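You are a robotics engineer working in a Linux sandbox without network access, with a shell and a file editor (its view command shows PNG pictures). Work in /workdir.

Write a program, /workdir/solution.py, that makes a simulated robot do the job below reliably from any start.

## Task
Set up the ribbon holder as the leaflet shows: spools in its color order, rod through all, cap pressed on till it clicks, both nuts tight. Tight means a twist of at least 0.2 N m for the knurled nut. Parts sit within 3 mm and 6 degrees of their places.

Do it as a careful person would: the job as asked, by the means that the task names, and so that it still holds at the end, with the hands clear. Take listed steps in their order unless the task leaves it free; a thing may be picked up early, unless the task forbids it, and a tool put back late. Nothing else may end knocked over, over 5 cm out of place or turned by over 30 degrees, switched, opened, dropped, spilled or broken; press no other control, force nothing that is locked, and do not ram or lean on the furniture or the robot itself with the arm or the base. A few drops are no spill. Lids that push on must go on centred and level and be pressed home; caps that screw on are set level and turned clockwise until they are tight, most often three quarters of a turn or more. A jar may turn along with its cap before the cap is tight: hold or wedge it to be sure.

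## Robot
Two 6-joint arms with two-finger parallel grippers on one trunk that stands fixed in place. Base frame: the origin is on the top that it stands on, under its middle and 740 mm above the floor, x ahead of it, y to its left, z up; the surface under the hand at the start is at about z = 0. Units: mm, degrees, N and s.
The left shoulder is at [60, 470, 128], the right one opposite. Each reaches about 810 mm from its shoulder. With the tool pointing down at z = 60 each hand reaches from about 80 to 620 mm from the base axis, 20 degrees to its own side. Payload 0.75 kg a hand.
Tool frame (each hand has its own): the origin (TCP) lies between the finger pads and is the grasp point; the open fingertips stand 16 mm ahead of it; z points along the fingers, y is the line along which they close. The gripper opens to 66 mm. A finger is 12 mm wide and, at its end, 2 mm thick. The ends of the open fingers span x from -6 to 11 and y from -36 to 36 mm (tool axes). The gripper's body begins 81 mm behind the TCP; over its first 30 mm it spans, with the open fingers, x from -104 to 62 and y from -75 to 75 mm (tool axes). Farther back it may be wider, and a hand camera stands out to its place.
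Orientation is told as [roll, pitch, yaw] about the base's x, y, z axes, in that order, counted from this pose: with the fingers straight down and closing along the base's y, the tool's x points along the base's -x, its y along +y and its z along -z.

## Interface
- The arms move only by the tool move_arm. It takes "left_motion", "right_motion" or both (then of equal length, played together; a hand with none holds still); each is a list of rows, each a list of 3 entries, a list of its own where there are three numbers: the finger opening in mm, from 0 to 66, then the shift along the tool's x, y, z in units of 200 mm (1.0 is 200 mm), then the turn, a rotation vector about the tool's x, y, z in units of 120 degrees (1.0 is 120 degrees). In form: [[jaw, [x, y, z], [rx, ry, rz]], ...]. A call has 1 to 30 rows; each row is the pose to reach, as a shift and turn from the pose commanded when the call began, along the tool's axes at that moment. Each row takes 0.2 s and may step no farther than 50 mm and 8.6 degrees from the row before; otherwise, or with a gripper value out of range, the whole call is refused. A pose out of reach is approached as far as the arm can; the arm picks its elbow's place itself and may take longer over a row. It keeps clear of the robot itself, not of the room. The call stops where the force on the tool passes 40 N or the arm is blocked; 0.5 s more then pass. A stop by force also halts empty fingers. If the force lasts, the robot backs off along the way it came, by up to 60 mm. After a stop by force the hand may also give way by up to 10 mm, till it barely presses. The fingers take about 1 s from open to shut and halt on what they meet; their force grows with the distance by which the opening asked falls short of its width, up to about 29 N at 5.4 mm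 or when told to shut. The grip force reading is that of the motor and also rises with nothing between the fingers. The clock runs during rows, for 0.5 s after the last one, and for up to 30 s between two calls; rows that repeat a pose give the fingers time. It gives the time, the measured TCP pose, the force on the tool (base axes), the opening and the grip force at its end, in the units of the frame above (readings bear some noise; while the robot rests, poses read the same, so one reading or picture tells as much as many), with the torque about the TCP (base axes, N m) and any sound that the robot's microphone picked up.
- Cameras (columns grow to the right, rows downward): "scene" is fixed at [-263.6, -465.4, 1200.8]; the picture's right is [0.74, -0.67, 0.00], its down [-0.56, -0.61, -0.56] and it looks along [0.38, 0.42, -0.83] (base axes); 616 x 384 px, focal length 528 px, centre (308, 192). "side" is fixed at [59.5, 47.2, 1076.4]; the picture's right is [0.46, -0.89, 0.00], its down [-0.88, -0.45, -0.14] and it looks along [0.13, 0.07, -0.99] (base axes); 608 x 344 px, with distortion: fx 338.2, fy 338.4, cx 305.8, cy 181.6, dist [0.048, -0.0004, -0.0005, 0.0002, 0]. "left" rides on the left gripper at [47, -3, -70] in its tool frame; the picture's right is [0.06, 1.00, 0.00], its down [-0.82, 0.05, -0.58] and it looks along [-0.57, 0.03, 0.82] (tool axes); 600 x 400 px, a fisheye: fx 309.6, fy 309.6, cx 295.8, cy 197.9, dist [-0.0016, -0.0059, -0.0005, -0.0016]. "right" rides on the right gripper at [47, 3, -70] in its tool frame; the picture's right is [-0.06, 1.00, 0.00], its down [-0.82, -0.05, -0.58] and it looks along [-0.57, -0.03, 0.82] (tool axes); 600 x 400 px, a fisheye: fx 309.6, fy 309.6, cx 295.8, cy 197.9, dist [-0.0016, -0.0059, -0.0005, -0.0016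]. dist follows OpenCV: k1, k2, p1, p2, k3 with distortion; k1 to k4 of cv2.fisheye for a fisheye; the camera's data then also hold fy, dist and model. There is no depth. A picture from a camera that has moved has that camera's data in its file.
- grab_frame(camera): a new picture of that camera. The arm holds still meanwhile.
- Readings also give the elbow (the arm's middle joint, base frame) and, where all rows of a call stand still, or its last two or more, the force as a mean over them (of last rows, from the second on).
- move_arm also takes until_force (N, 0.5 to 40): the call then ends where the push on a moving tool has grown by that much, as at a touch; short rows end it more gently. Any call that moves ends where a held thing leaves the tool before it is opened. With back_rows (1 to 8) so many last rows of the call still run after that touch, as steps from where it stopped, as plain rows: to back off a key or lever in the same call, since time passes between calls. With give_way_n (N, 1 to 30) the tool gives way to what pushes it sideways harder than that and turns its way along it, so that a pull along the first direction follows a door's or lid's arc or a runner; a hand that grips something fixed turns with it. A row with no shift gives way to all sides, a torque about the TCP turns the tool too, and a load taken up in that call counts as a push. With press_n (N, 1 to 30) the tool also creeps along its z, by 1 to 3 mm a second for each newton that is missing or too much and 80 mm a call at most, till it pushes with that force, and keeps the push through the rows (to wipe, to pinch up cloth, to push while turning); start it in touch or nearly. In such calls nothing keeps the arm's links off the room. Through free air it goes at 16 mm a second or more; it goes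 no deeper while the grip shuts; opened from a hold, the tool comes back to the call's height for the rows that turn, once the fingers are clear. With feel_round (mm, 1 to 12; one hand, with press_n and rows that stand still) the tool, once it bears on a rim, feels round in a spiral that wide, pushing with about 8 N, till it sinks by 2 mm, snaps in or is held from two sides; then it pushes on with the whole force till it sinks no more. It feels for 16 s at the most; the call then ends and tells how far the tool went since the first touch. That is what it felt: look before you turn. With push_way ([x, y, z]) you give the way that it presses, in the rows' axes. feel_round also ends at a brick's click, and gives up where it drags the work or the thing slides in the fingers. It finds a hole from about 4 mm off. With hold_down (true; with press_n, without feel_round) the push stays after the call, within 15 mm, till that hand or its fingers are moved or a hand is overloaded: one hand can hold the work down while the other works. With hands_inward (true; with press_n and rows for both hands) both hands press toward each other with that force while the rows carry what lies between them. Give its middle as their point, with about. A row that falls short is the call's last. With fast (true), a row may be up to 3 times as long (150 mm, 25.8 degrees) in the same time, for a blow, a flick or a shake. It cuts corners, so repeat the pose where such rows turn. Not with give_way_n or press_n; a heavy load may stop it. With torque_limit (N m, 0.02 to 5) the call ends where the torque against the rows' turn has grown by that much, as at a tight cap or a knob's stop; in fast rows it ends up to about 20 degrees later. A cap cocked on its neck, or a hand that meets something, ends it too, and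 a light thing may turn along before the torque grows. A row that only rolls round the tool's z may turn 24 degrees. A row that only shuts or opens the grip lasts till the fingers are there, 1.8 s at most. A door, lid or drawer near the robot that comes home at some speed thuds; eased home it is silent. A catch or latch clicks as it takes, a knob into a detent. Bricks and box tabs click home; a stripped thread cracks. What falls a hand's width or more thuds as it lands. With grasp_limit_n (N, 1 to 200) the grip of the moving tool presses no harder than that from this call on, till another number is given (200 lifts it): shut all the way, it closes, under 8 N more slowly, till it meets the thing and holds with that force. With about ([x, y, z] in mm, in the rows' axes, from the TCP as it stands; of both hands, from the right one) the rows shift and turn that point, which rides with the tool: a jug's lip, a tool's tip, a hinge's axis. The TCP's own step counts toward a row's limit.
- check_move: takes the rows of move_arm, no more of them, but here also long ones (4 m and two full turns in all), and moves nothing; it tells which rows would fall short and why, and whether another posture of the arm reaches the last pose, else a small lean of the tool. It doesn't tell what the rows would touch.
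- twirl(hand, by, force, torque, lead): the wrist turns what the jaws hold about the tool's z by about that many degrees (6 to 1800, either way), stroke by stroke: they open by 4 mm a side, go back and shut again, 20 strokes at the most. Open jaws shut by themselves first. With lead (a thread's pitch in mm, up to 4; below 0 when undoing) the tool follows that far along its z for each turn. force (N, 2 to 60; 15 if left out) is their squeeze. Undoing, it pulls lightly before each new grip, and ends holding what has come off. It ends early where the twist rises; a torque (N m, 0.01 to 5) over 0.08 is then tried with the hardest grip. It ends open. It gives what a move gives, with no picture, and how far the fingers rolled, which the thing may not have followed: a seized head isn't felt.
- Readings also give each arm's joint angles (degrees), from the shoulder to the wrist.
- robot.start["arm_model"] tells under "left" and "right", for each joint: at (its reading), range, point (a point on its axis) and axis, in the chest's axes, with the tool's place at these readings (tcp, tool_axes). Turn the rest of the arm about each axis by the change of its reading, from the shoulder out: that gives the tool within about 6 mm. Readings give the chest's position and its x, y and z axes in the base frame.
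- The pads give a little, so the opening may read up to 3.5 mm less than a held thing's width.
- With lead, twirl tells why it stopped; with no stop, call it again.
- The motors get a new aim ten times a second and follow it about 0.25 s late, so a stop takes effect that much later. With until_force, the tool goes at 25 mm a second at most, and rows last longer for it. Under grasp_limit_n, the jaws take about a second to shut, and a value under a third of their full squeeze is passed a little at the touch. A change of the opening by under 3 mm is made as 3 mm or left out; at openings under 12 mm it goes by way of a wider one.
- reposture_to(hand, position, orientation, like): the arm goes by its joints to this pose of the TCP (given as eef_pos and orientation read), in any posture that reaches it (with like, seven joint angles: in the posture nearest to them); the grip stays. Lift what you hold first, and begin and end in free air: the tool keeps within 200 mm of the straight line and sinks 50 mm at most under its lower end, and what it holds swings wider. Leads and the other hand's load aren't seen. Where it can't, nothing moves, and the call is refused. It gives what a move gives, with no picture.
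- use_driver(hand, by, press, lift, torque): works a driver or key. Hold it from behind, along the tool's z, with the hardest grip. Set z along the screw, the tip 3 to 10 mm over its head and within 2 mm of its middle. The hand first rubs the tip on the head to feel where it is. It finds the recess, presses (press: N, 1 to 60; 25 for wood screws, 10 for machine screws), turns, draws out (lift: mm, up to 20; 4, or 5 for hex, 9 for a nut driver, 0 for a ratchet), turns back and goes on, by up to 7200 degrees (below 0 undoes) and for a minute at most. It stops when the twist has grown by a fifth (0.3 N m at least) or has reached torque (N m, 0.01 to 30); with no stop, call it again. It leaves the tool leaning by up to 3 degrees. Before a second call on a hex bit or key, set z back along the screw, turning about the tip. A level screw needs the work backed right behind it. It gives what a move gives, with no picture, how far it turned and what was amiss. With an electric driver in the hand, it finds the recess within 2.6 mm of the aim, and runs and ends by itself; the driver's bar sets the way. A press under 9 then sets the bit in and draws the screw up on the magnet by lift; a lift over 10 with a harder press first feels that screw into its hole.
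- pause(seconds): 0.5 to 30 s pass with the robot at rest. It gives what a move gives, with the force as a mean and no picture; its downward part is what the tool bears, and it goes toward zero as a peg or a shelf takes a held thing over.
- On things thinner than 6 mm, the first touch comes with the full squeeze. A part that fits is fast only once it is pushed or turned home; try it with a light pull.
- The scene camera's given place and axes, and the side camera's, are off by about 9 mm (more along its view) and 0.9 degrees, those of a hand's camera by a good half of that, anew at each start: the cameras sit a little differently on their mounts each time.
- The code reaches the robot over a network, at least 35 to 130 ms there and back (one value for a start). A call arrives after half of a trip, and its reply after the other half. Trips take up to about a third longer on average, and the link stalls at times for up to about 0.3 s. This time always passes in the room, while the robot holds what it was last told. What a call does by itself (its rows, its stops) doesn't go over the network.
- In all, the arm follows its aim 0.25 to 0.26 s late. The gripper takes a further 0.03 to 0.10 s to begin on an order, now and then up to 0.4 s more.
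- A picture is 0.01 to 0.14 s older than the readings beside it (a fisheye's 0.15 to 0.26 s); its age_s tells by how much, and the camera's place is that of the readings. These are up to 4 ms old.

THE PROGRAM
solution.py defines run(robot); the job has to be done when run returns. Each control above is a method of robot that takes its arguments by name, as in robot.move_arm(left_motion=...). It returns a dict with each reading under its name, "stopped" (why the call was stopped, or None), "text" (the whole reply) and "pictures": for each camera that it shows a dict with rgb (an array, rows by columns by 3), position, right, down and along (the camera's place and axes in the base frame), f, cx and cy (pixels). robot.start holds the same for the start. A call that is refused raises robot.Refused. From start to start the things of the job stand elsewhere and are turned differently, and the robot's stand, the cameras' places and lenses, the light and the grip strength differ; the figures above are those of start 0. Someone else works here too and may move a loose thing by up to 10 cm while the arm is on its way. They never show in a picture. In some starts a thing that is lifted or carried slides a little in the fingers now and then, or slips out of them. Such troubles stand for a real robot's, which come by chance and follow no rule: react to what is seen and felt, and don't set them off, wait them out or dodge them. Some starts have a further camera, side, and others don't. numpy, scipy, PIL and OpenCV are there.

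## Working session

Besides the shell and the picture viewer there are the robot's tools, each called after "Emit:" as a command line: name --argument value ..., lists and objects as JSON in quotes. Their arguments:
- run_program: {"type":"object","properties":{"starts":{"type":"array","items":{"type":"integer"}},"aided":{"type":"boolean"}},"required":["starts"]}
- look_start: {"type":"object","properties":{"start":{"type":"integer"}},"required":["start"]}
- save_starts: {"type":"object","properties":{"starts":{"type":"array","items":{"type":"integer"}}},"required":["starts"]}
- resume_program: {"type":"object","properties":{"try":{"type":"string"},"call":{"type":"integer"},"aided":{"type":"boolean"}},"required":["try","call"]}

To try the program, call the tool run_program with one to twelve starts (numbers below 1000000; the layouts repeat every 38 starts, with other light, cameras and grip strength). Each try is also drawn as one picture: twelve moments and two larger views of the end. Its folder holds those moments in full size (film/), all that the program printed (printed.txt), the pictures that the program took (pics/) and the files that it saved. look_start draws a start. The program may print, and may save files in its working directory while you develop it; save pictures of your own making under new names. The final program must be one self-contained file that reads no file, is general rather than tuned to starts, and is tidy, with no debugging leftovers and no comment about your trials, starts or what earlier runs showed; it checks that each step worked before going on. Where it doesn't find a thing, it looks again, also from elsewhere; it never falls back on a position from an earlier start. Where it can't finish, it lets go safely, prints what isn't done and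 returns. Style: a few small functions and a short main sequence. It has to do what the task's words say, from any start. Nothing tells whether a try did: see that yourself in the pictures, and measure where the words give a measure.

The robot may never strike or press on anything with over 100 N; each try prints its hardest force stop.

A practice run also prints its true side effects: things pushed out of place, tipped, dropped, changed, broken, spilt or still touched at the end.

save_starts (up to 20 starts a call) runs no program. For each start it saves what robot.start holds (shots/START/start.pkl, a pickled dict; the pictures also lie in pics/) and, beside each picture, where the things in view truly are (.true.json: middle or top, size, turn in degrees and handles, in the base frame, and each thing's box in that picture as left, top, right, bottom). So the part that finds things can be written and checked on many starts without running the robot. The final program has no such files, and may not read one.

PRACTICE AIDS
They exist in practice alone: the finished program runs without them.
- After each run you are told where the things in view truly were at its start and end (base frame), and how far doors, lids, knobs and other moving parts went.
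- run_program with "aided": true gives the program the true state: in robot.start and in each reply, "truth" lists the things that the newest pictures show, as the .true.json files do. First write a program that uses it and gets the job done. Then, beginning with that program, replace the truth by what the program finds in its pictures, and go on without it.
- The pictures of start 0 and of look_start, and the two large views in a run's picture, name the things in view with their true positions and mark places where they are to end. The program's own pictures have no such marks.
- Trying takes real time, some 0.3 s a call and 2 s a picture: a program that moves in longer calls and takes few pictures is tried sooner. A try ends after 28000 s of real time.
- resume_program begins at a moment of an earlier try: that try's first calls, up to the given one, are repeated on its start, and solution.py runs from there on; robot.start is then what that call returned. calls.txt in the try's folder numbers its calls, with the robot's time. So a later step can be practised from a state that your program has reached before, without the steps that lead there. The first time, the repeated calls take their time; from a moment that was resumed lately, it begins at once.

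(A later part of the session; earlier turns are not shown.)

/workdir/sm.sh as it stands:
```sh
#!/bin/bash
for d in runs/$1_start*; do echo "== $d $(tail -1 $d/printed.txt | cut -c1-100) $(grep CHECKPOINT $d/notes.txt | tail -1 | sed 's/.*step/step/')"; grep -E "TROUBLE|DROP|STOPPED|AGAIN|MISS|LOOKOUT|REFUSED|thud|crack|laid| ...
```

```bash
cd /workdir && cat src/h_handle.py
```

```text
# ---------------------------------------------------------------- picking and placing

STANDOFF, LIFT, SET_DOWN = 45.0, 30.0, 25.0
# how a thing may have moved in the fingers
SLIDES = [pose((x, 0, z), Y * turn) for x in (0, -4, 4, -8, 8) for z in (0, 4, 8, -4) for turn in (0, -10, 10)]
NUDGES = [pose((x, 0, z)) for x in (0, -1.3, 1.3, -2.6, 2.6) for z in (0, -1.5, 1.5)]
DROOPS = [pose(turn=Y * turn) for turn in np.arange(-12, 9, 0.75)]
Plan = namedtuple('Plan', 'cost arm hold width start goal')


def jaw_for(width):
    return min(OPEN, round(width + 12))


def holds(cell, arm, thing, frame, grip):
    """The ways to have a thing in this grip at a pose, as (cost, the thing's pose), the cheapest first."""
    hold, width, _ = grip
    hand = (make_fingers(jaw_for(width)), HAND)
    frames = [frame @ symmetry for symmetry in thing.kind.symmetries]
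    leans = [angle_between((each @ hold)[:3, 2], -Z) for each in frames]
    rated = []
    for index in np.argsort(leans):
        lean, tool = leans[index], frames[index] @ hold
        if lean > min([62] + [cost + 10 for cost, _ in rated]):
            break
        tools = tool, backed(tool, STANDOFF / 2), backed(tool, STANDOFF), shifted(tool, Z * STANDOFF)
        postures = [arm.posture(each) for each in tools[::3]]
        if all(arm.clears_wall(angles) for angles in postures):
            room = min(cell.room([(shape, each) for shape in hand], thing) for each in tools)
            strain = max(0, 35 - postures[1][2]) + abs(postures[0][5]) / 20
            if room > 0.3:
                rated.append((lean + strain + 12 * max(0, 2.5 - room) + max(0, 8 - room), frames[index]))
    return sorted(rated, key=lambda each: each[0])


def plans(cell, thing, start, goal, arms=None):
    """The ways in which one arm can take a thing from one pose to another, the cheapest first."""
    found = []
    for arm in arms or cell.arms:
        near = all(norm((frame[:3, 3] - arm.shoulder)[:2]) < 740 for frame in (start, goal))
        for grip in thing.kind.grips if near else ():
            ends = holds(cell, arm, thing, goal, grip)
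            starts = holds(cell, arm, thing, start, grip) if ends else []
            found += [Plan(first + last + grip[2], arm, *grip[:2], begin, end)
                      for first, begin in starts[:6] for last, end in ends[:1]]
    return sorted(found, key=lambda plan: plan.cost)


def outlook(plan):
    """The tool's pose for a look before the grip; at a thin thing it looks from a little to one side."""
    tool = backed(plan.start @ plan.hold, STANDOFF)
    outward = np.sign(tool[:3, 1] @ (tool[:3, 3] - plan.arm.shoulder))
    return tool @ pose(Y * outward * (28 if plan.width < 10 else 0))


def way_out(cell, thing):
    """The level shift that a thing needs before it can be lifted clear of all others."""
    others = [(other, min(gap(thing.body, other) - 1, 4)) for other in cell.obstacles(thing) if other is not thing.support]
    for shift in sorted(level_grid(70, 10), key=norm):
        steps = [shift * part + Z * 3 for part in (0.25, 0.5, 0.75)] + [shift + Z * rise for rise in range(3, 70, 8)]
        if all(gap((thing.kind.shape, shifted(thing.frame, step)), other) > least for other, least in others for step in steps):
            return shift
    return np.zeros(3)


def carries(cell, thing, plan, lead):
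    """Whether an arm, once it has lifted a thing, has a way with it to a shift from its goal."""
    arm = copy(plan.arm)
    lifted = arm.posture(shifted(plan.start @ plan.hold, way_out(cell, thing) + Z * LIFT), 0)
    if lifted is None:
        return False
    arm.angles = lifted - arm.offsets
    arm.thing, arm.held, arm.opening = thing, inv(plan.hold), plan.width
    return any(cell.ways(arm, shifted(plan.goal, lead) @ plan.hold))


def workable(cell, thing, options, lead=None):
    """The first plan with a way to the thing, and with it to a shift from its goal; None if there is none."""
    for plan in options[:12]:
        cell.make_room(plan.arm)
        if lead is None or carries(cell, thing, plan, lead):
            if cell.way(plan.arm, outlook(plan), plan.start @ plan.hold):
                return plan
        log('  refused', plan.arm.side, twist(plan.start @ plan.hold))
    return None


def approach(cell, thing, plan):
    """Brings the hand before a thing; returns its camera's picture."""
    if plan is None:
        raise Trouble(f'no hand can get at the {thing.kind.name}')
    log('approach', thing.kind.name, plan.arm.side, 'cost', round(plan.cost), twist(plan.start @ plan.hold))
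    cell.travel(plan.arm, outlook(plan))
    return cell.look(plan.arm)


def shut_on(thing, plan, frame):
    """Goes in to a thing at a pose and grips it."""
    arm, tool = plan.arm, frame @ plan.hold
    arm.jaw = float(jaw_for(plan.width))
    arm.run_up(backed(tool, 22), -15 * tool[:3, 2], 1.5, 2)
    arm.move(tool, speed=5)
    if arm.reply['stopped'] or twist(inv(arm.tool) @ tool)[2] > 5:
        log('  short', twist(inv(arm.tool) @ tool), arm.force)
        raise Trouble(f'the fingers do not get round the {thing.kind.name}')
    arm.set_jaw(0)
    slip = twist(inv(arm.tool) @ tool)
    log('  closed', arm.opening, slip, arm.force, arm.reply[arm.side + '_grip_force'])
    if not max(0.5, plan.width - 4.5) < arm.opening < plan.width + 2:
        raise Trouble(f'the fingers missed the {thing.kind.name}')
    arm.thing, arm.width = thing, arm.opening
    arm.held = pose(slip[:3] * [1, 0, 1], slip[3:] * [0, 1, 0]) @ inv(plan.hold)


def pick(cell, thing, plan):
    """Looks at a loose thing from near by, grips it and lifts it."""
    picture = approach(cell, thing, plan)
    guesses = plan.start, seek(thing.kind.rough, [picture], plan.start, level_grid(12, 2), (0, -6, 6))[0]
    score, thing.frame = max((refit(thing.kind, [picture], guess) for guess in guesses), key=lambda each: each[0])
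    log('  seen', score, thing.frame[:3, 3] - plan.start[:3, 3], twist(thing.frame @ inv(plan.start))[3:])
    keep('seen', picture, [thing.body])
    if score < 0.12:
        raise Trouble(f'the {thing.kind.name} is not where it was')
    shut_on(thing, plan, thing.frame)
    if thing.kind is DIVIDER:
        draw_out(cell, plan.arm)
    tool, aside = plan.arm.tool, way_out(cell, thing)
    log('  aside', aside) if aside.any() else 0
    thing.support = None
    steps = (Z * 4, aside + Z * 4) if aside.any() else ()
    plan.arm.move(*(shifted(tool, step) for step in (*steps, aside + Z * LIFT)), speed=8)


def draw_out(cell, arm):
    """Slides the dividers' block, by the divider in the hand, until the arm has room to take each of them."""
    normal = unit(arm.thing.frame[:3, 1] * [1, 1, 0])
    normal *= np.sign(normal @ (arm.thing.frame[:3, 3] - arm.shoulder))
    row = [thing for thing in cell.loose if thing.kind is DIVIDER and thing.support]
    for distance in range(0, 43, 3):
        places = [thing.frame[:3, 3] + distance * normal for thing in row]
        postures = [arm.posture(hand_pose(place + Z * 66, heading(place - arm.shoulder))) for place in places]
        if all(norm((place - arm.shoulder)[:2]) > 177 and arm.clears_wall(angles) for place, angles in zip(places, postures)):
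            break
    if distance and arm.thing.support and not cell.drawn:
        log('  draw', distance)
        start = arm.tool[:3, 3]
        arm.move(shifted(arm.tool, normal * (distance + 1)), speed=3, learn=False)
        for thing in row:
            shift = normal * (normal @ (arm.tool[:3, 3] - start) - 1)
            thing.frame, thing.support[1][:] = shifted(thing.frame, shift), shifted(thing.support[1], shift)
        cell.drawn = True


def let_go(arm):
    """Opens the fingers and backs off; returns what they held."""
    thing, arm.thing = arm.thing, None
    if thing:
        thing.frame = arm.tool @ arm.held
    arm.set_jaw(arm.jaw or jaw_for(arm.opening))
    arm.move(backed(arm.tool, STANDOFF), speed=10)
    arm.set_jaw(OPEN)
    return thing


def spots(cell, thing):
    """Poses in which a thing could lie on the table between the arms, the roomiest and handiest first."""
    rated = []
    for rest, support in thing.kind.rests:
        for x, y, yaw in np.mgrid[140:421:20, -120:121:30, 0:180:45].reshape(3, -1).T if support is None else ():
            frame = pose(apply(cell.left.base, (x, y, 0)) * [1, 1, 0] + Z * TABLE, Z * yaw) @ rest
            room = min(gap((thing.kind.shape, frame), other, 35) for other in cell.obstacles(thing))
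            if room > 8 and cell.ground(frame[:3, 3]) == TABLE:
                rated.append((np.hypot(x - 240, 2 * y) / 10 + yaw / 45 - room, frame))
        if rated:
            break
    return [frame for _, frame in sorted(rated, key=lambda each: each[0])]


def lay_down(cell, arm, frame):
    cell.travel(arm, shifted(frame, Z * SET_DOWN) @ inv(arm.held))
    sight(cell, arm)
    tool = frame @ inv(arm.held)
    arm.move(shifted(tool, Z * 8), speed=4)
    arm.move(shifted(tool, -Z), speed=3, learn=False)
    log('  laid', miss_of(arm, frame), arm.force)
    let_go(arm)


def put_aside(cell, arm):
    """Lays what a hand holds on a free spot of the table."""
    for spot in spots(cell, arm.thing)[:40]:
        for _, frame in holds(cell, arm, arm.thing, spot, (inv(arm.held), arm.opening, 0))[:1]:
            if cell.way(arm, shifted(frame, Z * SET_DOWN) @ inv(arm.held)):
                return lay_down(cell, arm, frame)
    raise Trouble(f'there is no room to lay the {arm.thing.kind.name} down')


def fetch(cell, thing, seat):
    """Brings a thing before its seat, by way of the table if need be; returns the plan."""
    options, lead = plans(cell, thing, thing.frame, seat), thing.kind.lead
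    plan = workable(cell, thing, [plan for plan in options if plan.cost < 90], lead)
    if plan is None:
        for spot in spots(cell, thing)[:12]:
            relay = plans(cell, thing, spot, seat) and workable(cell, thing, plans(cell, thing, thing.frame, spot), Z * SET_DOWN)
            if relay:
                pick(cell, thing, relay)
                lay_down(cell, relay.arm, relay.goal)
                options = plans(cell, thing, thing.frame, seat)
                break
        plan = workable(cell, thing, options, lead)
    pick(cell, thing, plan)
    cell.travel(plan.arm, shifted(plan.goal, lead) @ inv(plan.arm.held))
    return plan


def miss_of(arm, frame):
    """How far the held thing is from a pose: shift and turn, along the holder's axes."""
    now = arm.tool @ arm.held
    return np.r_[now[:3, 3] - frame[:3, 3], twist(now @ inv(frame))[3:]]


def sight_holder(cell, arm, picture):
    """The holder's pose as the arm that took a picture has to take it."""
    others = [thing.body for thing in cell.seated]
    picture.hiding = others + [(each.thing.kind.shape, each.tool @ each.held) for each in cell.arms if each.thing]
    holder = fit(HOLDER, [picture], ORIGIN, (1.5, 1.5, 1.5, 0.3, 0.3, 0.3), (8, 4, 3, 2), pose(arm.tool[:3, 3]))
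    log('  holder', holder.share, holder.count, twist(holder.frame @ pose(arm.tool[:3, 3])) - np.r_[arm.tool[:3, 3], 0, 0, 0])
    picture.hiding = others + [(HOLDER, holder.frame)]
    return holder.frame if holder.count > 25 else ORIGIN


def in_fingers(arm, pictures):
    """Fits the held thing to the hand's own picture and, if there is one, to that of the other hand."""
    kind, tool, watched = arm.thing.kind, arm.tool, len(pictures) > 1

    def best(changes, held, sigma, reaches):
        return best_fit(kind.shape, pictures, [tool @ change @ held for change in changes], sigma, reaches, tool)

    if kind is ROD and watched:
        return best(DROOPS, arm.held, (1, 0.5, 1, 1, 2, 1), (5, 4, 3, 2))
    wide = (2, 0.5, 2, 1, 4, 1), (12, 8, 4, 3, 2)
    found = best([ORIGIN], arm.held, *wide)
    if kind in SPOOLS.values():
        found = best(NUDGES, arm.held, (1, 0.5, 1, 0.5, 2, 0.5), (3, 2, 2))
    if watched or found.share < 0.5 and kind is not DIVIDER:
        slid = best(SLIDES, arm.held, *wide)
        if kind in SPOOLS.values():
            slid = best(NUDGES, inv(tool) @ slid.frame, (1, 0.5, 1, 0.5, 2, 0.5), (3, 2, 2))
        log('  slides', found.share, found.count, slid.share, slid.count)
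        if slid.merit > 1.5 * found.merit and slid.share > 0.5:
            return slid
    return found


def sight(cell, arm, watched=False):
    """Finds how the thing sits in the fingers, if watched with the other hand's camera as well.

    Returns the holder's pose as the arm has to take it."""
    kind, arms = arm.thing.kind, (arm, arm.other)[:1 + watched]
    pictures = [cell.look(each) for each in arms]
    holders = [sight_holder(cell, each, picture) for each, picture in zip(arms, pictures)]
    if watched:
        pictures[1].frame = holders[0] @ inv(holders[1]) @ pictures[1].frame
        pictures[1].hiding = pictures[0].hiding + [(make_fingers(round(arm.opening)), arm.tool)]
    found = in_fingers(arm, pictures)
    log('  sight', found.share, found.count, twist(inv(arm.tool) @ found.frame @ inv(arm.held)), 'watched' * watched)
    arm.held = inv(arm.tool) @ found.frame
    for picture in pictures:
        keep('sight' + 'b' * (picture is not pictures[0]), picture, [(kind.shape, found.frame), (HOLDER, holders[0])])
    return holders[0]


def inspect(cell, arm, kind, seat):
    """Looks at a seat; returns the holder's pose for the arm and the pose of the part there, None if there is none."""
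    picture = cell.look(arm)
    holder = sight_holder(cell, arm, picture)
    place = holder @ seat
    if kind in SPOOLS.values():
        guesses = [shifted(place, (x, y, 0.5)) for x in (-1, 1) for y in np.arange(-3, 3.1, 0.75)]
        found = best_fit(kind.shape, [picture], guesses, (1, 1, 0.5, 0.5, 0.5, 2), (3, 2, 2))
    else:
        found = fit(kind.shape, [picture], place, (2, 2, 2, 3, 3, 3), (8, 4, 3, 2))
    log('  check', kind.name, found.share, found.count, found.frame[:3, 3] - place[:3, 3], twist(found.frame @ inv(place))[3:])
    keep('check', picture, [(kind.shape, found.frame)])
    there = found.share > 0.35 and norm(found.frame[:3, 3] - place[:3, 3]) < 5
    return holder, found.frame if there else None
```

```bash
cd /workdir && cat src/i_steps.py src/j_main.py; cat rec.py
```

```text
# ---------------------------------------------------------------- the steps

ROD_SEAT = pose((0, -WALL_OUT - 11.4, ROD_HEIGHT))
CAP_SEAT = pose((0, WALL_OUT + 12, ROD_HEIGHT))
BAR_SEAT = pose((STUD_X, 0, COLLAR_TOP + 5.4))
NUT_HEIGHT, NUT_TRAVEL = 38.5, 6.0
TIGHT, FREE_TWIST = 0.38, 0.1  # N m: the twist to reach, and the most that the wrist's own friction adds to it
# sideways shifts to try, in this order, where something does not go in
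SEARCH = np.array([(0, 0), (0, 0), (0, 1), (0, -1), (1, 0), (-1, 0), (0, 2), (0, -2), (1, 1), (-1, -1), (1, -1), (-1, 1)])


def lower(arm, place, heights):
    """Lowers the held thing through heights over its place; returns whether nothing held it up."""
    for height in heights:
        arm.move(shifted(place, Z * height) @ inv(arm.held), speed=3, learn=False)
        log('  going', height, miss_of(arm, place), arm.force)
        if miss_of(arm, place)[2] > height + 3.3:
            return False
    return True


def set_in(cell, arm, seat):
    """Lowers a divider, a spool or the bar into its seat."""
    depth = int(arm.thing.kind.lead[2]) - 14
    for attempt, (x, y) in enumerate(SEARCH):
        if attempt == 1:
            facing = 90 if arm is cell.left else -90
            cell.watch(arm.other, arm.tool[:3, 3], [facing * part for part in (0.8, 1, 0.6, 0.4)], 45, 160)
        aim = shifted(sight(cell, arm, attempt > 0) @ seat, (x, y, 0))
        arm.run_up(shifted(aim, Z * (depth + 4)) @ inv(arm.held), Z * 10, 1.0, 3)
        if lower(arm, aim, [*range(depth - 6, 0, -8), -1]):
            holder = sight(cell, arm, attempt > 0)
            aim = place = holder @ seat
            for _ in range(4):
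                if abs(miss_of(arm, place)[1]) < 1:
                    break
                aim = shifted(aim, -Y * 0.5 * miss_of(arm, place)[1])
                lower(arm, aim, (6, -1))
            log('  down', miss_of(arm, place), arm.force)
            if miss_of(arm, place)[2] < 2.5:
                return
        arm.move(shifted(aim, arm.thing.kind.lead) @ inv(arm.held), speed=4, learn=False)
    raise Trouble(f'the {arm.thing.kind.name} does not go in')


def rod_tool(arm, place, tip):
    """The tool's pose that holds the rod in line with its place, with its tip at this y."""
    return place @ pose(Y * (tip - ROD_LENGTH - ROD_SEAT[1, 3])) @ inv(arm.held)


def feed(arm, place, tips):
    """Pushes the rod's tip on to one y after another; returns whether nothing held it up."""
    for tip in tips:
        tool = rod_tool(arm, place, tip)
        arm.move(tool, speed=4, learn=False)
        log('  feed', tip, miss_of(arm, tool @ arm.held), arm.force)
        if tool[1, 3] - arm.tool[1, 3] > 3.3:
            return False
    return True


def thread_rod(cell, arm, seat):
    """Pushes the rod through both walls and all between."""
    cell.watch(arm.other, (0, -WALL_OUT - 25, ROD_HEIGHT), (0, -15, 15, -30), 37, 80)
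    arm.run_up(rod_tool(arm, sight(cell, arm, True) @ seat, -WALL_OUT - 8), -10 * Y)
    for x, z in SEARCH * 1.5:
        holder = sight(cell, arm, True)
        place = shifted(holder @ seat, (x, 0, z))
        arm.run_up(rod_tool(arm, place, -WALL_OUT - 4), -10 * Y, 1.2)
        if feed(arm, place, (-WALL_OUT + 6, -WALL_OUT + 14)):
            break
        feed(arm, place, [-WALL_OUT - 8])
    else:
        raise Trouble('the rod does not go into the holder')
    cell.follow(arm.other, cell.station(arm.other, *PARK[arm.other.side]))
    pivot = holder @ pose((0, -WALL_IN, ROD_HEIGHT - 0.5))
    for edge in (-59, -21, 17, 55, WALL_IN):
        for x, z in SEARCH * 4 / (edge + WALL_IN):
            place = pivot @ pose(turn=np.degrees([z, 0, -x])) @ pose((0, WALL_IN, -ROD_HEIGHT)) @ seat
            feed(arm, place, [edge - 8])
            if feed(arm, place, (edge + 6, edge + 13)):
                break
        else:
            feed(arm, holder @ seat, [-WALL_OUT - 20])
            raise Trouble('the rod does not go through')
    feed(arm, holder @ seat, [ROD_SEAT[1, 3] + ROD_LENGTH + 1.5])


def back_rod(cell, arm):
    """Takes hold of the head of the rod in the holder."""
    rod = next(thing for thing in cell.seated if thing.kind is ROD)
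    plan = workable(cell, rod, plans(cell, rod, ROD_SEAT, ROD_SEAT, [arm]))
    shut_on(rod, plan, sight_holder(cell, arm, approach(cell, rod, plan)) @ plan.start)


def press_cap(cell, arm, seat):
    """Presses the cap on until it clicks, while the other hand backs the rod."""
    back_rod(cell, arm.other)
    arm.snapped = False
    for x, z in SEARCH[:8] * 1.2:
        holder = sight(cell, arm)
        place = shifted(holder @ seat, (x, 0, z))
        tool = place @ inv(arm.held)
        arm.run_up(shifted(tool, Y * 21), Y * 10)
        arm.move(shifted(tool, Y * 10), speed=3, learn=False)
        log('  cap on', miss_of(arm, place), arm.force)
        if miss_of(arm, place)[1] < 13.5:
            arm.move(shifted(tool, Y * 2), speed=3, learn=False)
            for force in range(8, 37, 4):
                arm.other.press(Y * min(force + 8, 30))
                arm.press(-Y * force)
                log('  cap', force, miss_of(arm, place), arm.force, 'other', arm.other.tool[:3, 3], arm.other.force)
                if arm.snapped or arm.reply['stopped']:
                    break
            arm.press(-Y * 4)
        if arm.snapped:
            arm.set_jaw(jaw_for(arm.opening), relax=False)
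            arm.other.press(Y * 4)
            arm.other.set_jaw(jaw_for(arm.other.opening), relax=False)
            let_go(arm.other)
            return
        arm.move(shifted(tool, CAP.lead), speed=3, learn=False)
        arm.other.set_jaw(0)
    raise Trouble('the cap does not click on')


def stand_nut(cell, arm, seat):
    """Stands the held nut on the tip of its stud; returns the holder's pose for the arm."""
    for x, y in SEARCH * 0.8:
        holder = sight(cell, arm)
        aim = shifted(holder @ seat, (x, y, NUT_TRAVEL))
        arm.run_up(shifted(aim, Z * 7) @ inv(arm.held), Z * 10, 0.6, 4)
        lower(arm, aim, [-1.5])
        if miss_of(arm, aim)[2] < 1.6:
            return holder
        arm.move(shifted(aim, Z * 17) @ inv(arm.held), speed=4, learn=False)
    raise Trouble('the nut does not go on its stud')


def regrip_nut(cell, arm, place, height):
    """Winds the wrist back and grips the nut anew; returns how far it still is above its seat."""
    arm.set_jaw(38)
    arm.spin(160)
    tool = hand_pose(place[:3, 3] + Z * (height + 11), heading(-arm.tool[:3, 0]))
    arm.run_up(tool, Z * 8, 0.8, 4)
    picture = cell.look(arm)
    found = fit(NUT.shape, [picture], shifted(place, Z * height), (1, 1, 3, 1, 1, 1), (12, 8, 4, 3, 2))
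    log('  nut', found.share, found.count, found.frame[:3, 3] - place[:3, 3])
    if found.share < 0.35 or found.frame[2, 3] - place[2, 3] > NUT_TRAVEL + 2:
        keep('nut', picture, [(NUT.shape, found.frame)])
        raise Trouble('the nut is not on its stud')
    arm.set_jaw(0)
    arm.press(-Z * 5, 2)
    return found.frame[2, 3] - place[2, 3]


def tighten(arm):
    """Turns the nut step by step until it is tight, the fingers slide or the wrist is spent; returns the twist."""
    most, hard_steps = 0.0, 0
    while most < TIGHT and hard_steps < 9 and arm.command[5] > -155 and not arm.reply['stopped']:
        hard_steps += most > 2 * FREE_TWIST
        arm.spin(arm.command[5] - (4 if hard_steps else 9))
        most = max(most, arm.torque[2])
        log('    turn', arm.angles[5], arm.tool[:3, 3], arm.force, arm.torque * 10, arm.opening) if most > 0.15 else 0
    return most


def screw_nut(cell, arm, seat):
    """Runs a nut down its stud and tightens it."""
    holder = stand_nut(cell, arm, seat)
    nut, arm.thing = arm.thing, None
    height, twists = NUT_TRAVEL, []
    for _ in range(16):
        height = regrip_nut(cell, arm, holder @ seat, height)
        if height > 1.6:
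            arm.spin(-160)
            height -= 0.9
        else:
            twists.append(tighten(arm))
            log('  twists', twists)
            if twists[-1] >= TIGHT or sum(twist > 0.2 + FREE_TWIST for twist in twists) > 1:
                arm.set_jaw(38)
                arm.spin(0)
                return
            height = max(0.0, height - 0.8)
    raise Trouble('the nut does not get tight')


# ---------------------------------------------------------------- the job


def free_hands(cell):
    """Takes both hands away from whatever they were at, and lays down what they carry."""
    for arm in cell.arms:
        if arm.thing in cell.seated or arm.thing is None and arm.jaw < OPEN:
            let_go(arm)
        if arm.tool[2, 3] < 110:
            arm.move(raised(arm.tool, min(arm.tool[2, 3] + 40, 110)), speed=10)
    for arm in cell.arms:
        if arm.thing:
            put_aside(cell, arm)


def try_step(cell, kind, seat, action):
    things = [thing for thing in cell.loose if thing.kind is kind]
    if not things:
        raise Trouble(f'no {kind.name} is to be seen')
    thing = max(things, key=lambda each: norm(each.frame[:3, 3] - cell.left.shoulder))
    plan = fetch(cell, thing, seat)
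    for tries_left in (2, 1, 0):
        action(cell, plan.arm, plan.goal)
        let_go(plan.arm)
        holder, frame = inspect(cell, plan.arm, kind, plan.goal)
        if frame is None:
            raise Trouble(f'the {kind.name} is not in its seat')
        off_centre = kind in SPOOLS.values() and abs((inv(holder) @ frame)[1, 3] - seat[1, 3]) > 1.3
        if not (off_centre and tries_left or kind is CAP and not plan.arm.snapped):
            break
        log('AGAIN')
        shut_on(thing, plan, frame)
        plan.arm.move(shifted(plan.arm.tool, kind.lead), speed=6)
    else:
        raise Trouble('the cap does not stay on')
    thing.frame = plan.goal
    cell.loose.remove(thing)
    cell.seated.append(thing)


def install(cell, *step):
    """Gets a part into its seat; after a mishap it frees the hands, looks over the table and starts anew."""
    for shift in SURVEY_SHIFTS * 2:
        try:
            return try_step(cell, *step)
        except Trouble as trouble:
            log('TROUBLE', trouble)
            free_hands(cell)
            cell.survey(shift)
            cell.take_stock()
    return try_step(cell, *step)


def steps(order):
    """The job's steps in their order, as (kind of part, its seat, how it gets there)."""
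    return [*((DIVIDER, pose((0, slot * PITCH, 38)), set_in) for slot in (-1.5, -0.5, 0.5, 1.5)),
            *((SPOOLS[colour], pose((0, (2 - bay) * PITCH, 38)), set_in) for bay, colour in enumerate(order)),
            (ROD, ROD_SEAT, thread_rod), (CAP, CAP_SEAT, press_cap), (BAR, BAR_SEAT, set_in),
            *((NUT, pose((STUD_X, side * STUD_Y, NUT_HEIGHT)), screw_nut) for side in (-1, 1))]
import pickle, time, traceback, base64
class Recorder:
    def __init__(s,robot): s._r=robot; s.start=robot.start; s.Refused=robot.Refused; s.t={}; s.n=0; s.last=robot.start; s.truth={}; _REC.append(s)
    def __getattr__(s,name):
        f=getattr(s._r,name)
        def call(**kw):
            try: r=f(**kw)
            finally: s.n+=1
            if 'clock' in r: s.last=r
            if r.get('truth'): s.truth=r['truth']
            t=r.get('text','')
            for line in t.split('\n'):
                if name!='check_move' and line.strip() and not line.startswith(('clock','left_','right_','chest','left joints allow','stops so far','hardest press','right joints allow')) and name!='grab_frame': log('  TEXT',name,line[:300])
            if name=='check_move' and 'every row is in reach' not in t: log('  CHECK',t[t.find('(row'):][:120].replace('\n',' '))
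            return r
        return call
_LOG=[None]; _REC=[]; _KEPT=[0]; _T0=time.time()
def log(*a):
    if _LOG[0] is None: _LOG[0]=open('notes.txt','w',buffering=1); np.set_printoptions(suppress=True,linewidth=220,precision=1)
    print('%4d'%(_REC[0].n if _REC else 0),*[round(float(x),2) if isinstance(x,(float,np.floating)) else x for x in a],file=_LOG[0])
def keep(tag,pic,items,s=2):
    im=cv2.resize(np.clip(pic.rgb*170,0,255).astype(np.uint8),None,fx=s,fy=s,interpolation=cv2.INTER_CUBIC)
    for sh,T in items:
        P,f,n,w=match_edges(pic,sh,T,2)
        px=pic.project(apply(T,P)) if len(P) else []
        for a,b,ww in zip(px,f,w):
            ok=ww>.3 and np.linalg.norm(a-b)<1
            cv2.circle(im,tuple(np.round(((a+.5)*s-.5)*16).astype(int).tolist()),16,(255,0,255) if ok else (255,0,0) if ww>.3 else (0,0,255),-1,cv2.LINE_AA,4)
    if tag=='check' and _REC[0].truth:
        th=_REC[0].truth; th=th['things'] if isinstance(th,dict) else th
        log('  TRUTH',sorted([[round(c) for c in t['centre']] for t in th if t['name']=='small ribbon spool' and abs(t['centre'][0]-348)<10 and t['centre'][2]>35],key=lambda c:-c[1]))
    _KEPT[0]+=1; name='k%04d_%s'%(_REC[0].n,tag+('%d'%_KEPT[0] if tag=='survey' else ''))
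    cv2.imwrite(name+'.jpg',im[...,::-1])
    pickle.dump(dict(data=pic.data,frame=pic.frame,gain=np.median(pic.rgb[::9,::9].reshape(-1,3)/(pic.data['rgb'][::9,::9].reshape(-1,3)+1e-3),0),clear=np.packbits(pic.clear>.5),hiding=[f for _,f in pic.hiding],frames=[T for _,T in items],truth=_REC[0].truth),open(name+'.pkl','wb'))
_KINDS={k.name:k for k in (*SPOOLS.values(),DIVIDER,ROD,CAP,BAR,NUT)}
def checkpoint(cell,**extra):
    things=cell.loose+cell.seated
    th=lambda t:(t.kind.name,t.frame,t.support and t.support[1])
    arms=[{**{k:v for k,v in a.__dict__.items() if k not in('robot','reply','thing','other')},'thing':None if a.thing is None else things.index(a.thing)} for a in cell.arms]
    sup=[(k.name,f) for sh,f in cell.fixed for k in _KINDS.values() if k.rests[0][1] is sh]
    pickle.dump(dict(n=_REC[0].n,arms=arms,loose=[th(t) for t in cell.loose],seated=[th(t) for t in cell.seated],leaflet=cell.leaflet,sup=sup,extra=extra),open('ck%04d.pkl'%_REC[0].n,'wb'))
    log('CHECKPOINT',extra,'real',round(time.time()-_T0),'clock',_REC[0].last['clock'])
def restore(robot):
    D=pickle.loads(base64.b64decode(_BLOB)); robot.n=D['n']
    cell=Cell.__new__(Cell); cell.views=[]; cell.drawn=D['extra'].get('step',0)>0
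    def th(name,frame,sup):
        t=Thing(_KINDS[name],frame); t.support=None if sup is None else next((b for b in cell.fixed if b[1] is sup),None); return t
    cell.leaflet=D['leaflet']; cell.fixed=[(HOLDER,ORIGIN),(LEAFLET,cell.leaflet)]+[(_KINDS[n].rests[0][1],f) for n,f in D['sup']]
    cell.loose=[th(*t) for t in D['loose']]; cell.seated=[th(*t) for t in D['seated']]
    arms=[]
    for d in D['arms']:
        a=Arm.__new__(Arm); a.width=0; a.snapped=False; a.lost=False; a.trims=np.zeros((2,6)); a.__dict__.update(d); a.robot=robot; a.thing=None if d['thing'] is None else (cell.loose+cell.seated)[d['thing']]; a.reply=robot.start; arms.append(a)
    cell.arms=cell.left,cell.right=tuple(arms)
    cell.left.other,cell.right.other=cell.right,cell.left
    return cell,D['extra']
_BLOB=None
_MOVES=[]
_play=Arm.play
def _logged(s,commands,**o):
    a=s.angles.copy(); c0=s.command.copy(); _play(s,commands,**o)
    _MOVES.append(dict(n=_REC[0].n,side=s.side,a=a,c0=c0,c=np.array(commands),b=s.angles.copy(),f=s.force,t=s.torque,trims=s.trims.copy(),held=s.thing and s.thing.kind.name,tool=s.tool,stop=s.reply['stopped']))
Arm.play=_logged
def dump(): pickle.dump(_MOVES,open('moves.pkl','wb'))
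```

```bash
cd /workdir && cat dv.py t47.py t63.py t65.py show.py st.py sv.py; ls runs | tail -30; ls shots | head -60 | tr '\n' ' '; free -m; df -h /workdir | tail -1
```

```text
import sys,glob
from util import *
def loadsrc(names):
    g=globals()
    for n in names: exec(compile(open(glob.glob(f'/workdir/src/{n}_*.py')[0]).read(),n,'exec'),g)
loadsrc(sorted(f[13] for f in glob.glob('/workdir/src/*.py')))
def camT(p):
    T=np.eye(4); T[:3,:3]=Rotation.from_matrix(np.array([p['right'],p['down'],p['along']]).T).as_matrix(); T[:3,3]=p['position']; return T
def readT(r,h):
    T=np.eye(4); T[:3,:3]=Rotation.from_euler('xyz',r[h+'_orientation'],degrees=True).as_matrix(); T=T@DOWN; T[:3,3]=r[h+'_eef_pos']; return T
def draw(pic,items,s=2,reach=2,crop=None):
    im=cv2.resize(np.clip(pic.rgb*170,0,255).astype(np.uint8),None,fx=s,fy=s,interpolation=cv2.INTER_CUBIC)
    for sh,T in items:
        P,f,n,w=match_edges(pic,sh,T,reach)
        px=pic.project(apply(T,P)) if len(P) else []
        for a,b,ww in zip(px,f,w):
            ok=ww>.3 and np.linalg.norm(a-b)<1
            cv2.circle(im,tuple(np.round(((a+.5)*s-.5)*16).astype(int)),14,(255,0,255) if ok else (255,0,0) if ww>.3 else (0,0,255),-1,cv2.LINE_AA,4)
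    if crop: im=im[int(crop[1]*s):int(crop[3]*s),int(crop[0]*s):int(crop[2]*s)]
    return im
from scipy.spatial import cKDTree
def shots(run):
    L=pickle.load(open(f'/workdir/runs/{run}/log.pkl','rb')); out=[]; last=L[0][2]; tag=None
    for name,kw,r in L[1:]:
        if name=='grab_frame':
            c=kw['camera']
            out.append(dict(cam=c,data=r['pictures'][c],reply=last,tag=kw['tag']))
        elif 'clock' in r: last=r
    return L[0][2],out
def gains_of(p):
    im=p['rgb'][10:140,60:540].reshape(-1,3).astype(float)+1
    hsv=cv2.cvtColor(np.float32(im[None]),cv2.COLOR_RGB2HSV)[0]
    ok=(hsv[:,1]<.35)&(hsv[:,2]>70)&(im[:,2]>.9*im[:,1])
    return TABLE_RGB/np.median(im[ok],0)
def fitdims(build,D,items,free,iters=6,reach=3,prior={},sig=(5,5,5,3,3,3),verbose=True):
    """items: list of [pictures,T]"""
    D=dict(D)
    for it in range(iters):
        S=build(D); disp=[]
        for k in free:
            S2=build({**D,k:D[k]+.01})
            key=lambda s:np.c_[s.points,s.faces.sum(1)*2]
            j=cKDTree(key(S2)).query(key(S))[1]; d=(S2.points[j]-S.points); d-=S.tangents*(d*S.tangents).sum(1,keepdims=True)
            d[np.linalg.norm(d,axis=1)>.05]=0
            disp.append(d/.01)
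        disp=np.stack(disp,1); tree=cKDTree(S.points)
        A=np.zeros((len(free),)*2); b=np.zeros(len(free)); sh=[]; rs=[]
        for item in items:
            pics,T=item[:2]; sg=item[2] if len(item)>2 else sig
            f=fit(S,pics,T,sg,(reach,2)); item[1]=T=f.frame; sh.append(f.share)
            Js=[];ms=[];ws=[]
            for p in pics:
                m=match_edges(p,S,T,reach)
                if not len(m[0]): continue
                miss,J=edge_system(p,m,T,T)
                Js.append(np.c_[J,(disp[tree.query(m[0])[1]]*J[:,None,:3]).sum(2)]); ms.append(miss); ws.append(m[3]/(1+(miss/(.35*reach))**2)**2)
            if not Js: continue
            J=np.vstack(Js);miss=np.concatenate(ms);w=np.concatenate(ws); rs.append(np.sqrt((w*miss**2).sum()/w.sum()))
            H=J.T@(J*w[:,None]); g=J.T@(w*miss); H[:6,:6]+=np.diag(1/np.square(sg))
            K=np.linalg.solve(H[:6,:6],H[:6,6:]); A+=H[6:,6:]-H[6:,:6]@K; b+=g[6:]-K.T@g[:6]
        A+=np.eye(len(free))*.5
        st=np.linalg.solve(A,b)
        for k,s in zip(free,st): D[k]=float(D[k]+s)
    if verbose: print({k:round(v,2) for k,v in D.items()},'share',np.mean(sh).round(3),'rms',np.mean(rs).round(3),'last step',np.abs(st).max().round(3))
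    return D
log=print
def kept(f):
    D=pickle.load(open(f,'rb')); p=Picture(D['data'],D['frame'],np.ones(3)); p.rgb=np.float32(D['rgb'] if 'rgb' in D else D['data']['rgb']*D['gain']); p.hsv=cv2.cvtColor(cv2.GaussianBlur(p.rgb,(0,0),.8),cv2.COLOR_RGB2HSV); p.clear=np.float32(D['clear'] if 'rgb' in D else np.unpackbits(D['clear']).reshape(400,600)); return p,D['frames']
np.set_printoptions(suppress=True,linewidth=200,precision=2)

def keep(*a,**k): pass
from dv import *
def loadck(f):
    D=pickle.load(open(f,'rb')); K={k.name:k for k in PARTS}
    cell=Cell.__new__(Cell); cell.views=[]; cell.drawn=True; cell.leaflet=D['leaflet']
    cell.fixed=[(HOLDER,ORIGIN),(LEAFLET,cell.leaflet)]+[(K[n].rests[0][1],f) for n,f in D['sup']]
    def th(name,frame,sup):
        t=Thing(K[name],frame); t.support=None if sup is None else next((b for b in cell.fixed if b[1] is sup),None); return t
    cell.loose=[th(*t) for t in D['loose']]; cell.seated=[th(*t) for t in D['seated']]
    arms=[]
    for d in D['arms']:
        a=Arm.__new__(Arm); a.__dict__.update(d); a.accepts=lambda r:True; arms.append(a)
    cell.arms=cell.left,cell.right=tuple(arms); cell.left.other,cell.right.other=cell.right,cell.left
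    return cell
def elbow(arm,angles):
    frame=arm.base@arm.chest
    for axis,point,change in list(zip(arm.axes,arm.points,angles-arm.rest))[:2]:
        turn=pose(turn=axis*change); turn[:3,3]=point-turn[:3,:3]@point; frame=frame@turn
    return apply(frame,arm.points[2])
if __name__=='__main__':
  cell=loadck('runs/030_start4/ck0113.pkl'); L=cell.left
  print(L.shoulder,L.points)
  for x,y,z,yaw in ((170,400,240,110),(195,360,240,110),(163,394,240,90),(215,310,240,110),(130,190,240,0),(235,410,240,0),(210,450,240,0),(145,317,47,-60),(145,317,92,-60),(145,317,120,-60),(145,317,160,-60),(60,295,47,-90),(60,295,120,-90),(60,295,210,-90),(85,280,92,-90),(35,241,17,-90),(35,241,120,-90)):
    T=hand_pose(apply(L.base,(x,y,z)),yaw); a=L.posture(T,0); print(x,y,z,round(np.hypot(x-60,y-470)),a,None if a is None else (elbow(L,a),elbow(L,a)-L.shoulder))
from t62 import *
def spool2(colour):
    discs = [lathe(1, [(start, radius), (end, radius)], sides=40)
             for start, end, radius in ((-14.1, -12.8, 28), (-12.8, 12.8, 27), (12.8, 14.1, 28))]
    rings = [(1, side, (0, side * 14.1, 0), radius) for side in (-1, 1) for radius in (11.4, 13.5, 25.85)]
    rings += [(1, -side, (0, side * 12.8, 0), 27.1) for side in (-1, 1)]
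    return Shape(f'{colour} white', discs, rings)
def load(f):
    p,frames=kept(f); D=pickle.load(open(f,'rb'))
    hid=[]
    for T in D['hiding']:
        if abs(T[2,3])<8: hid.append((HOLDER,T))
        elif abs(wrap(T[1,3]-19,38))<3 and abs(T[2,3]-38)<1 and abs(T[0,3])<1e-6: hid.append((DIVIDER.shape,T))
        else: hid.append((SPOOLS['red'].shape,T))
    p.hiding=hid
    return p,frames
if __name__=='__main__':
  S={c:spool2(c) for c in SPOOLS}; ims=[]
  for f,c,tag,k,line in spoolpics(['030','032']):
    if tag!='check': continue
    p,frames=load(f); T=frames[0].copy(); seat=pose((0,round(T[1,3]/38)*38,38.5))
    res=[]
    for sh in (SPOOLS[c].shape,S[c]):
        fits=[fit(sh,[p],shifted(seat,(x,y,0)),(1,1,.5,.5,.5,2),(3,2,2)) for x in (-1,1) for y in np.arange(-3,3.1,.75)]
        fits.sort(key=lambda f:-f.count); b=fits[0]
        alt=next((g for g in fits if abs(g.frame[1,3]-b.frame[1,3])>.7),b)
        res.append('%.2f %3d %s alt %3d %5.1f'%(b.share,b.count,(b.frame[:3,3]-seat[:3,3]).round(1),alt.count,alt.frame[1,3]-seat[1,3]))
    print(f[5:-4],c,' | '.join(res),'| old',line.split('spool')[1].split('] [')[0])
    px=p.project(seat[:3,3]+Z*15)
    ims.append(draw(p,[(S[c],b.frame)],3,crop=(px[0]-100,max(0,px[1]-70),px[0]+100,max(0,px[1]-70)+140)))
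  save('v/a.png',grid(ims[-12:],3),.85)
from t63 import *
import time,collections
K={k.name:k for k in PARTS}
def sights(runs):
    for d in sorted(sum([glob.glob(f'runs/{r}_start*') for r in runs],[])):
        cks=sorted(glob.glob(d+'/ck*.pkl'))
        if not cks: continue
        mounts={a['side']:a['mount'] for a in pickle.load(open(cks[0],'rb'))['arms']}
        name=None; k=0
        for line in open(d+'/notes.txt'):
            m=re.match(r' *\d+ approach (.*) (left|right) cost',line)
            if m and not (m.group(1)=='rod' and name=='cap'): name,side=m.groups(); k=0
            m=re.match(r' *(\d+)   sight (\S+) (\d+) \[(.*?)\] *(watched)?',line)
            if m:
                k+=1
                if m.group(5) or name=='rod': continue
                p,frames=load(f'{d}/k{int(m.group(1)):04d}_sight.pkl'); tool=p.frame@inv(mounts[side]); t=np.array(m.group(4).split(),float)
                yield d[5:]+' '+m.group(1),K[name],k-1,p,tool,inv(pose(t[:3],t[3:]))@inv(tool)@frames[0],float(m.group(2)),int(m.group(3)),t
if __name__=='__main__':
  NUD=[pose((x,0,z)) for x in (0,-1.3,1.3,-2.6,2.6) for z in (0,-1.5,1.5)]
  st=collections.defaultdict(list); t0=time.time(); n=0
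  for tag,kind,k,p,tool,held,share,count,t in sights(['030','032']):
    fs=[fit(kind.shape,[p],tool@u@held,(1,.5,1,.5,2,.5),(3,2,2),tool) for u in NUD]; n+=1
    b=max(fs,key=lambda f:f.count*f.share); tb=twist(inv(tool)@b.frame@inv(held)); t1=twist(inv(tool)@fs[0].frame@inv(held))
    d=(tool@pose(t[:3],t[3:])@held)[:3,3]-b.frame[:3,3]
    st[kind.name.split()[-1],k>0].append([share,fs[0].share,b.share,count,fs[0].count,b.count,np.linalg.norm(d),np.linalg.norm(tb[:3]),np.linalg.norm(t1[:3])])
    if k==0 and (np.linalg.norm(d)>1.2 and kind is not DIVIDER or b.share<.6): print(tag,kind.name,k,share,count,t[[0,2,4]],'| %.2f %d'%(fs[0].share,fs[0].count),t1[[0,2,4]].round(1),'| %.2f %d'%(b.share,b.count),tb[[0,2,4]].round(1))
  for k,v in sorted(st.items()): print(k,len(v),'med',np.median(v,0),'min',np.min(v,0)[:3],'max',np.max(v,0)[6:])
  print((time.time()-t0)/n)
import sys,glob
from util import *
from PIL import Image
fs=[]
for a in sys.argv[3:]: fs+=sorted(glob.glob('/workdir/runs/'+a))
ims=[np.array(Image.open(f).convert('RGB')) for f in fs]
for im,f in zip(ims,fs): cv2.putText(im,f[14:],(10,30),0,1,(255,255,0),2)
save('/workdir/v/a.png',grid(ims,int(sys.argv[1])),float(sys.argv[2]))
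import re,sys,glob,collections,numpy as np
np.set_printoptions(suppress=True,linewidth=200,precision=2)
out=collections.defaultdict(list)
for d in sorted(sum([glob.glob(f'runs/{r}_start*') for r in sys.argv[1:]],[])):
    name=None; first=False
    for line in open(d+'/notes.txt'):
        m=re.match(r' *\d+ approach (.*) (left|right) cost',line)
        if m and not (m.group(1)=='rod' and name=='cap'): name=m.group(1).split()[-1]; first=True
        m=re.match(r' *(\d+)   sight (\S+) (\d+) \[(.*?)\]',line)
        if m:
            v=np.array(m.group(4).split(),float); out[name,first].append([float(m.group(2)),int(m.group(3)),*np.abs(v)])
            if np.abs(v[:3]).max()>2.5 or np.abs(v[3:]).max()>4 or float(m.group(2))<.45 and name!='divider': print(d[5:],name,line.strip()[:100])
            first=False
for k,v in sorted(out.items()): print(k,len(v),'min',np.min(v,0)[:2],'med',np.median(v,0),'max',np.max(v,0)[2:])
# survey results against the truth
from t47 import *
import re
N={'guide bar':'guide bar','nut':'knurled nut','rod':'spool rod','cap':'rod cap','divider':'spool divider'}
for d in sorted(glob.glob(f'runs/{sys.argv[1]}_start*')):
    s=int(d.split('start')[1])%38; T=truth(s); cks=sorted(glob.glob(d+'/ck*'))
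    if not cks: print(d,'no ck'); continue
    cell=loadck(cks[0]); hy={6:160,11:210,20:160}.get(s,110); out=[]
    for t in cell.loose:
        c=apply(t.frame,Y*105) if t.kind is ROD else t.frame[:3,3]
        e=min(norm(np.array(x['centre'][:2])-[348,hy]-c[:2]) for x in T if x['name']==N.get(t.kind.name,'small ribbon spool'))
        if e>5: out.append((t.kind.name,round(e)))
    sc=[(l.split()[2],min(map(float,re.findall(r'\((0\.\d+)',l)) ,default=0)) for l in open(d+'/notes.txt') if ' find ' in l][:10]
    print(s,len(cell.loose),out,[x for x in sc if x[1]<.3])
031_start10
031_start12
031_start14
031_start19
031_start27
031_start29
031_start5
031_start7
031_start8
031_start9
032_start0
033_start0
035_start1
035_start10
035_start19
035_start27
035_start5
035_start7
035_start8
035_start9
036_start11
036_start13
036_start14
036_start16
036_start17
036_start18
036_start19
036_start20
036_start21
036_start22
0 1 10 11 12 13 14 15 16 17 18 19 2 20 21 22 23 24 25 26 27 28 29 3 30 31 32 33 34 35 36 37 38 39 4 5 6 7 8 9                total        used        free      shared  buff/cache   available
Mem:            3984         374        3352          13         505        3610
Swap:              0           0           0
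/dev/vda        252G  7.1G   75G   9% /
```

View /workdir/start0/pics/000_scene.png

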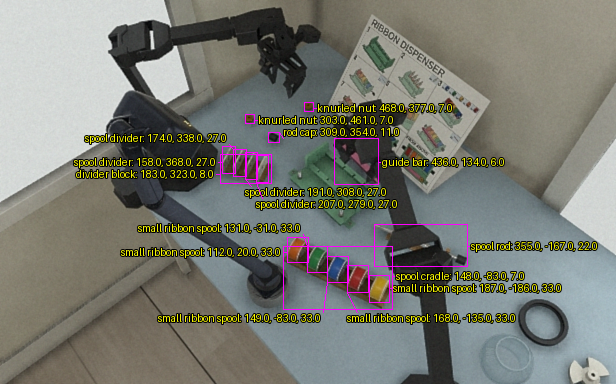

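```bash
cd /workdir && ./sm.sh 036 170 30 | grep -v laid
```

```text
== runs/036_start11 DONE step': 14} real 1502 clock 1332.8
== runs/036_start13 FAILED Trouble('no hand can get at the guide bar') step': 11} real 1044 clock 895.7
 324 AGAIN
 566 TROUBLE no hand can get at the guide bar
 629 TROUBLE no hand can get at the guide bar
 689 TROUBLE no hand can get at the guide bar
 749 TROUBLE no hand can get at the guide bar
 809 TROUBLE no hand can get at the guide bar
 869 TROUBLE no hand can get at the guide bar
== runs/036_start14 FAILED Trouble('there is no room to lay the guide bar down') step': 11} real 1180 clock 1044.9
 321 AGAIN
 448 AGAIN
 469 AGAIN
 760 TROUBLE the guide bar does not go in
== runs/036_start16 DONE step': 14} real 1705 clock 1566.8
 461 TROUBLE the right arm does not reach [  0. -78. 106.]
== runs/036_start17 DONE step': 14} real 1705 clock 1492.4
== runs/036_start18 DONE step': 14} real 1713 clock 1540.8
 341 AGAIN
 830   short [-1.4 -3.5  6.   0.2  0.3 -0.3] [-1.4  6.1 13. ]
 830 TROUBLE the fingers do not get round the nut
== runs/036_start19 FAILED Trouble('there is no room to lay the nut down') step': 12} real 1189 clock 1039.0
 750 TROUBLE the nut does not get tight
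 906 TROUBLE the nut does not go on its stud
1075 TROUBLE the nut does not go on its stud
== runs/036_start20 FAILED Trouble('no hand can get at the guide bar') step': 11} real 913 clock 796.2
 367 AGAIN
 522 TROUBLE no hand can get at the guide bar
 585 TROUBLE no hand can get at the guide bar
 645 TROUBLE no hand can get at the guide bar
 705 TROUBLE no hand can get at the guide bar
 765 TROUBLE no hand can get at the guide bar
 825 TROUBLE no hand can get at the guide bar
== runs/036_start21 FAILED Trouble('there is no room to lay the nut down') step': 12} real 1055 clock 920.3
 288 AGAIN
 393 AGAIN
 578   short [-0.7  2.8  6.9 -0.6  0.2 -1.1] [ 1.3 -2.4 12.3]
 578 TROUBLE the fingers do not get round the nut
 735 TROUBLE the nut does not go on its stud
== runs/036_start22 FAILED Trouble('the nut is not where it was') step': 13} real 2001 clock 1944.3
 455 AGAIN
 461 TROUBLE the right arm does not reach [  0. -79. 108.]
 734 STOPPED right stopped in row 6 (right hand): the held thing left the tool; the commanded pose is now the measured one
 742 STOPPED right stopped in row 8 (right hand): the held thing left the tool; the commanded pose is now the measured one
 749 TROUBLE the nut is not on its stud
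 820 TROUBLE the nut is not where it was
 894 STOPPED left stopped in row 5 (left hand): the held thing left the tool; the commanded pose is now the measured one
 894 DROP nut 0.0 25.2 [-57.  -94.8  89.6  19.7 178.7  -0.1]
 894 TROUBLE the nut slipped out of the fingers
 963 TROUBLE the nut is not where it was
1257 TROUBLE no nut is to be seen
1317 TROUBLE no nut is to be seen
1377 TROUBLE no nut is to be seen
1443 TROUBLE the nut is not where it was
1505 TROUBLE no nut is to be seen
1565 TROUBLE no nut is to be seen
```

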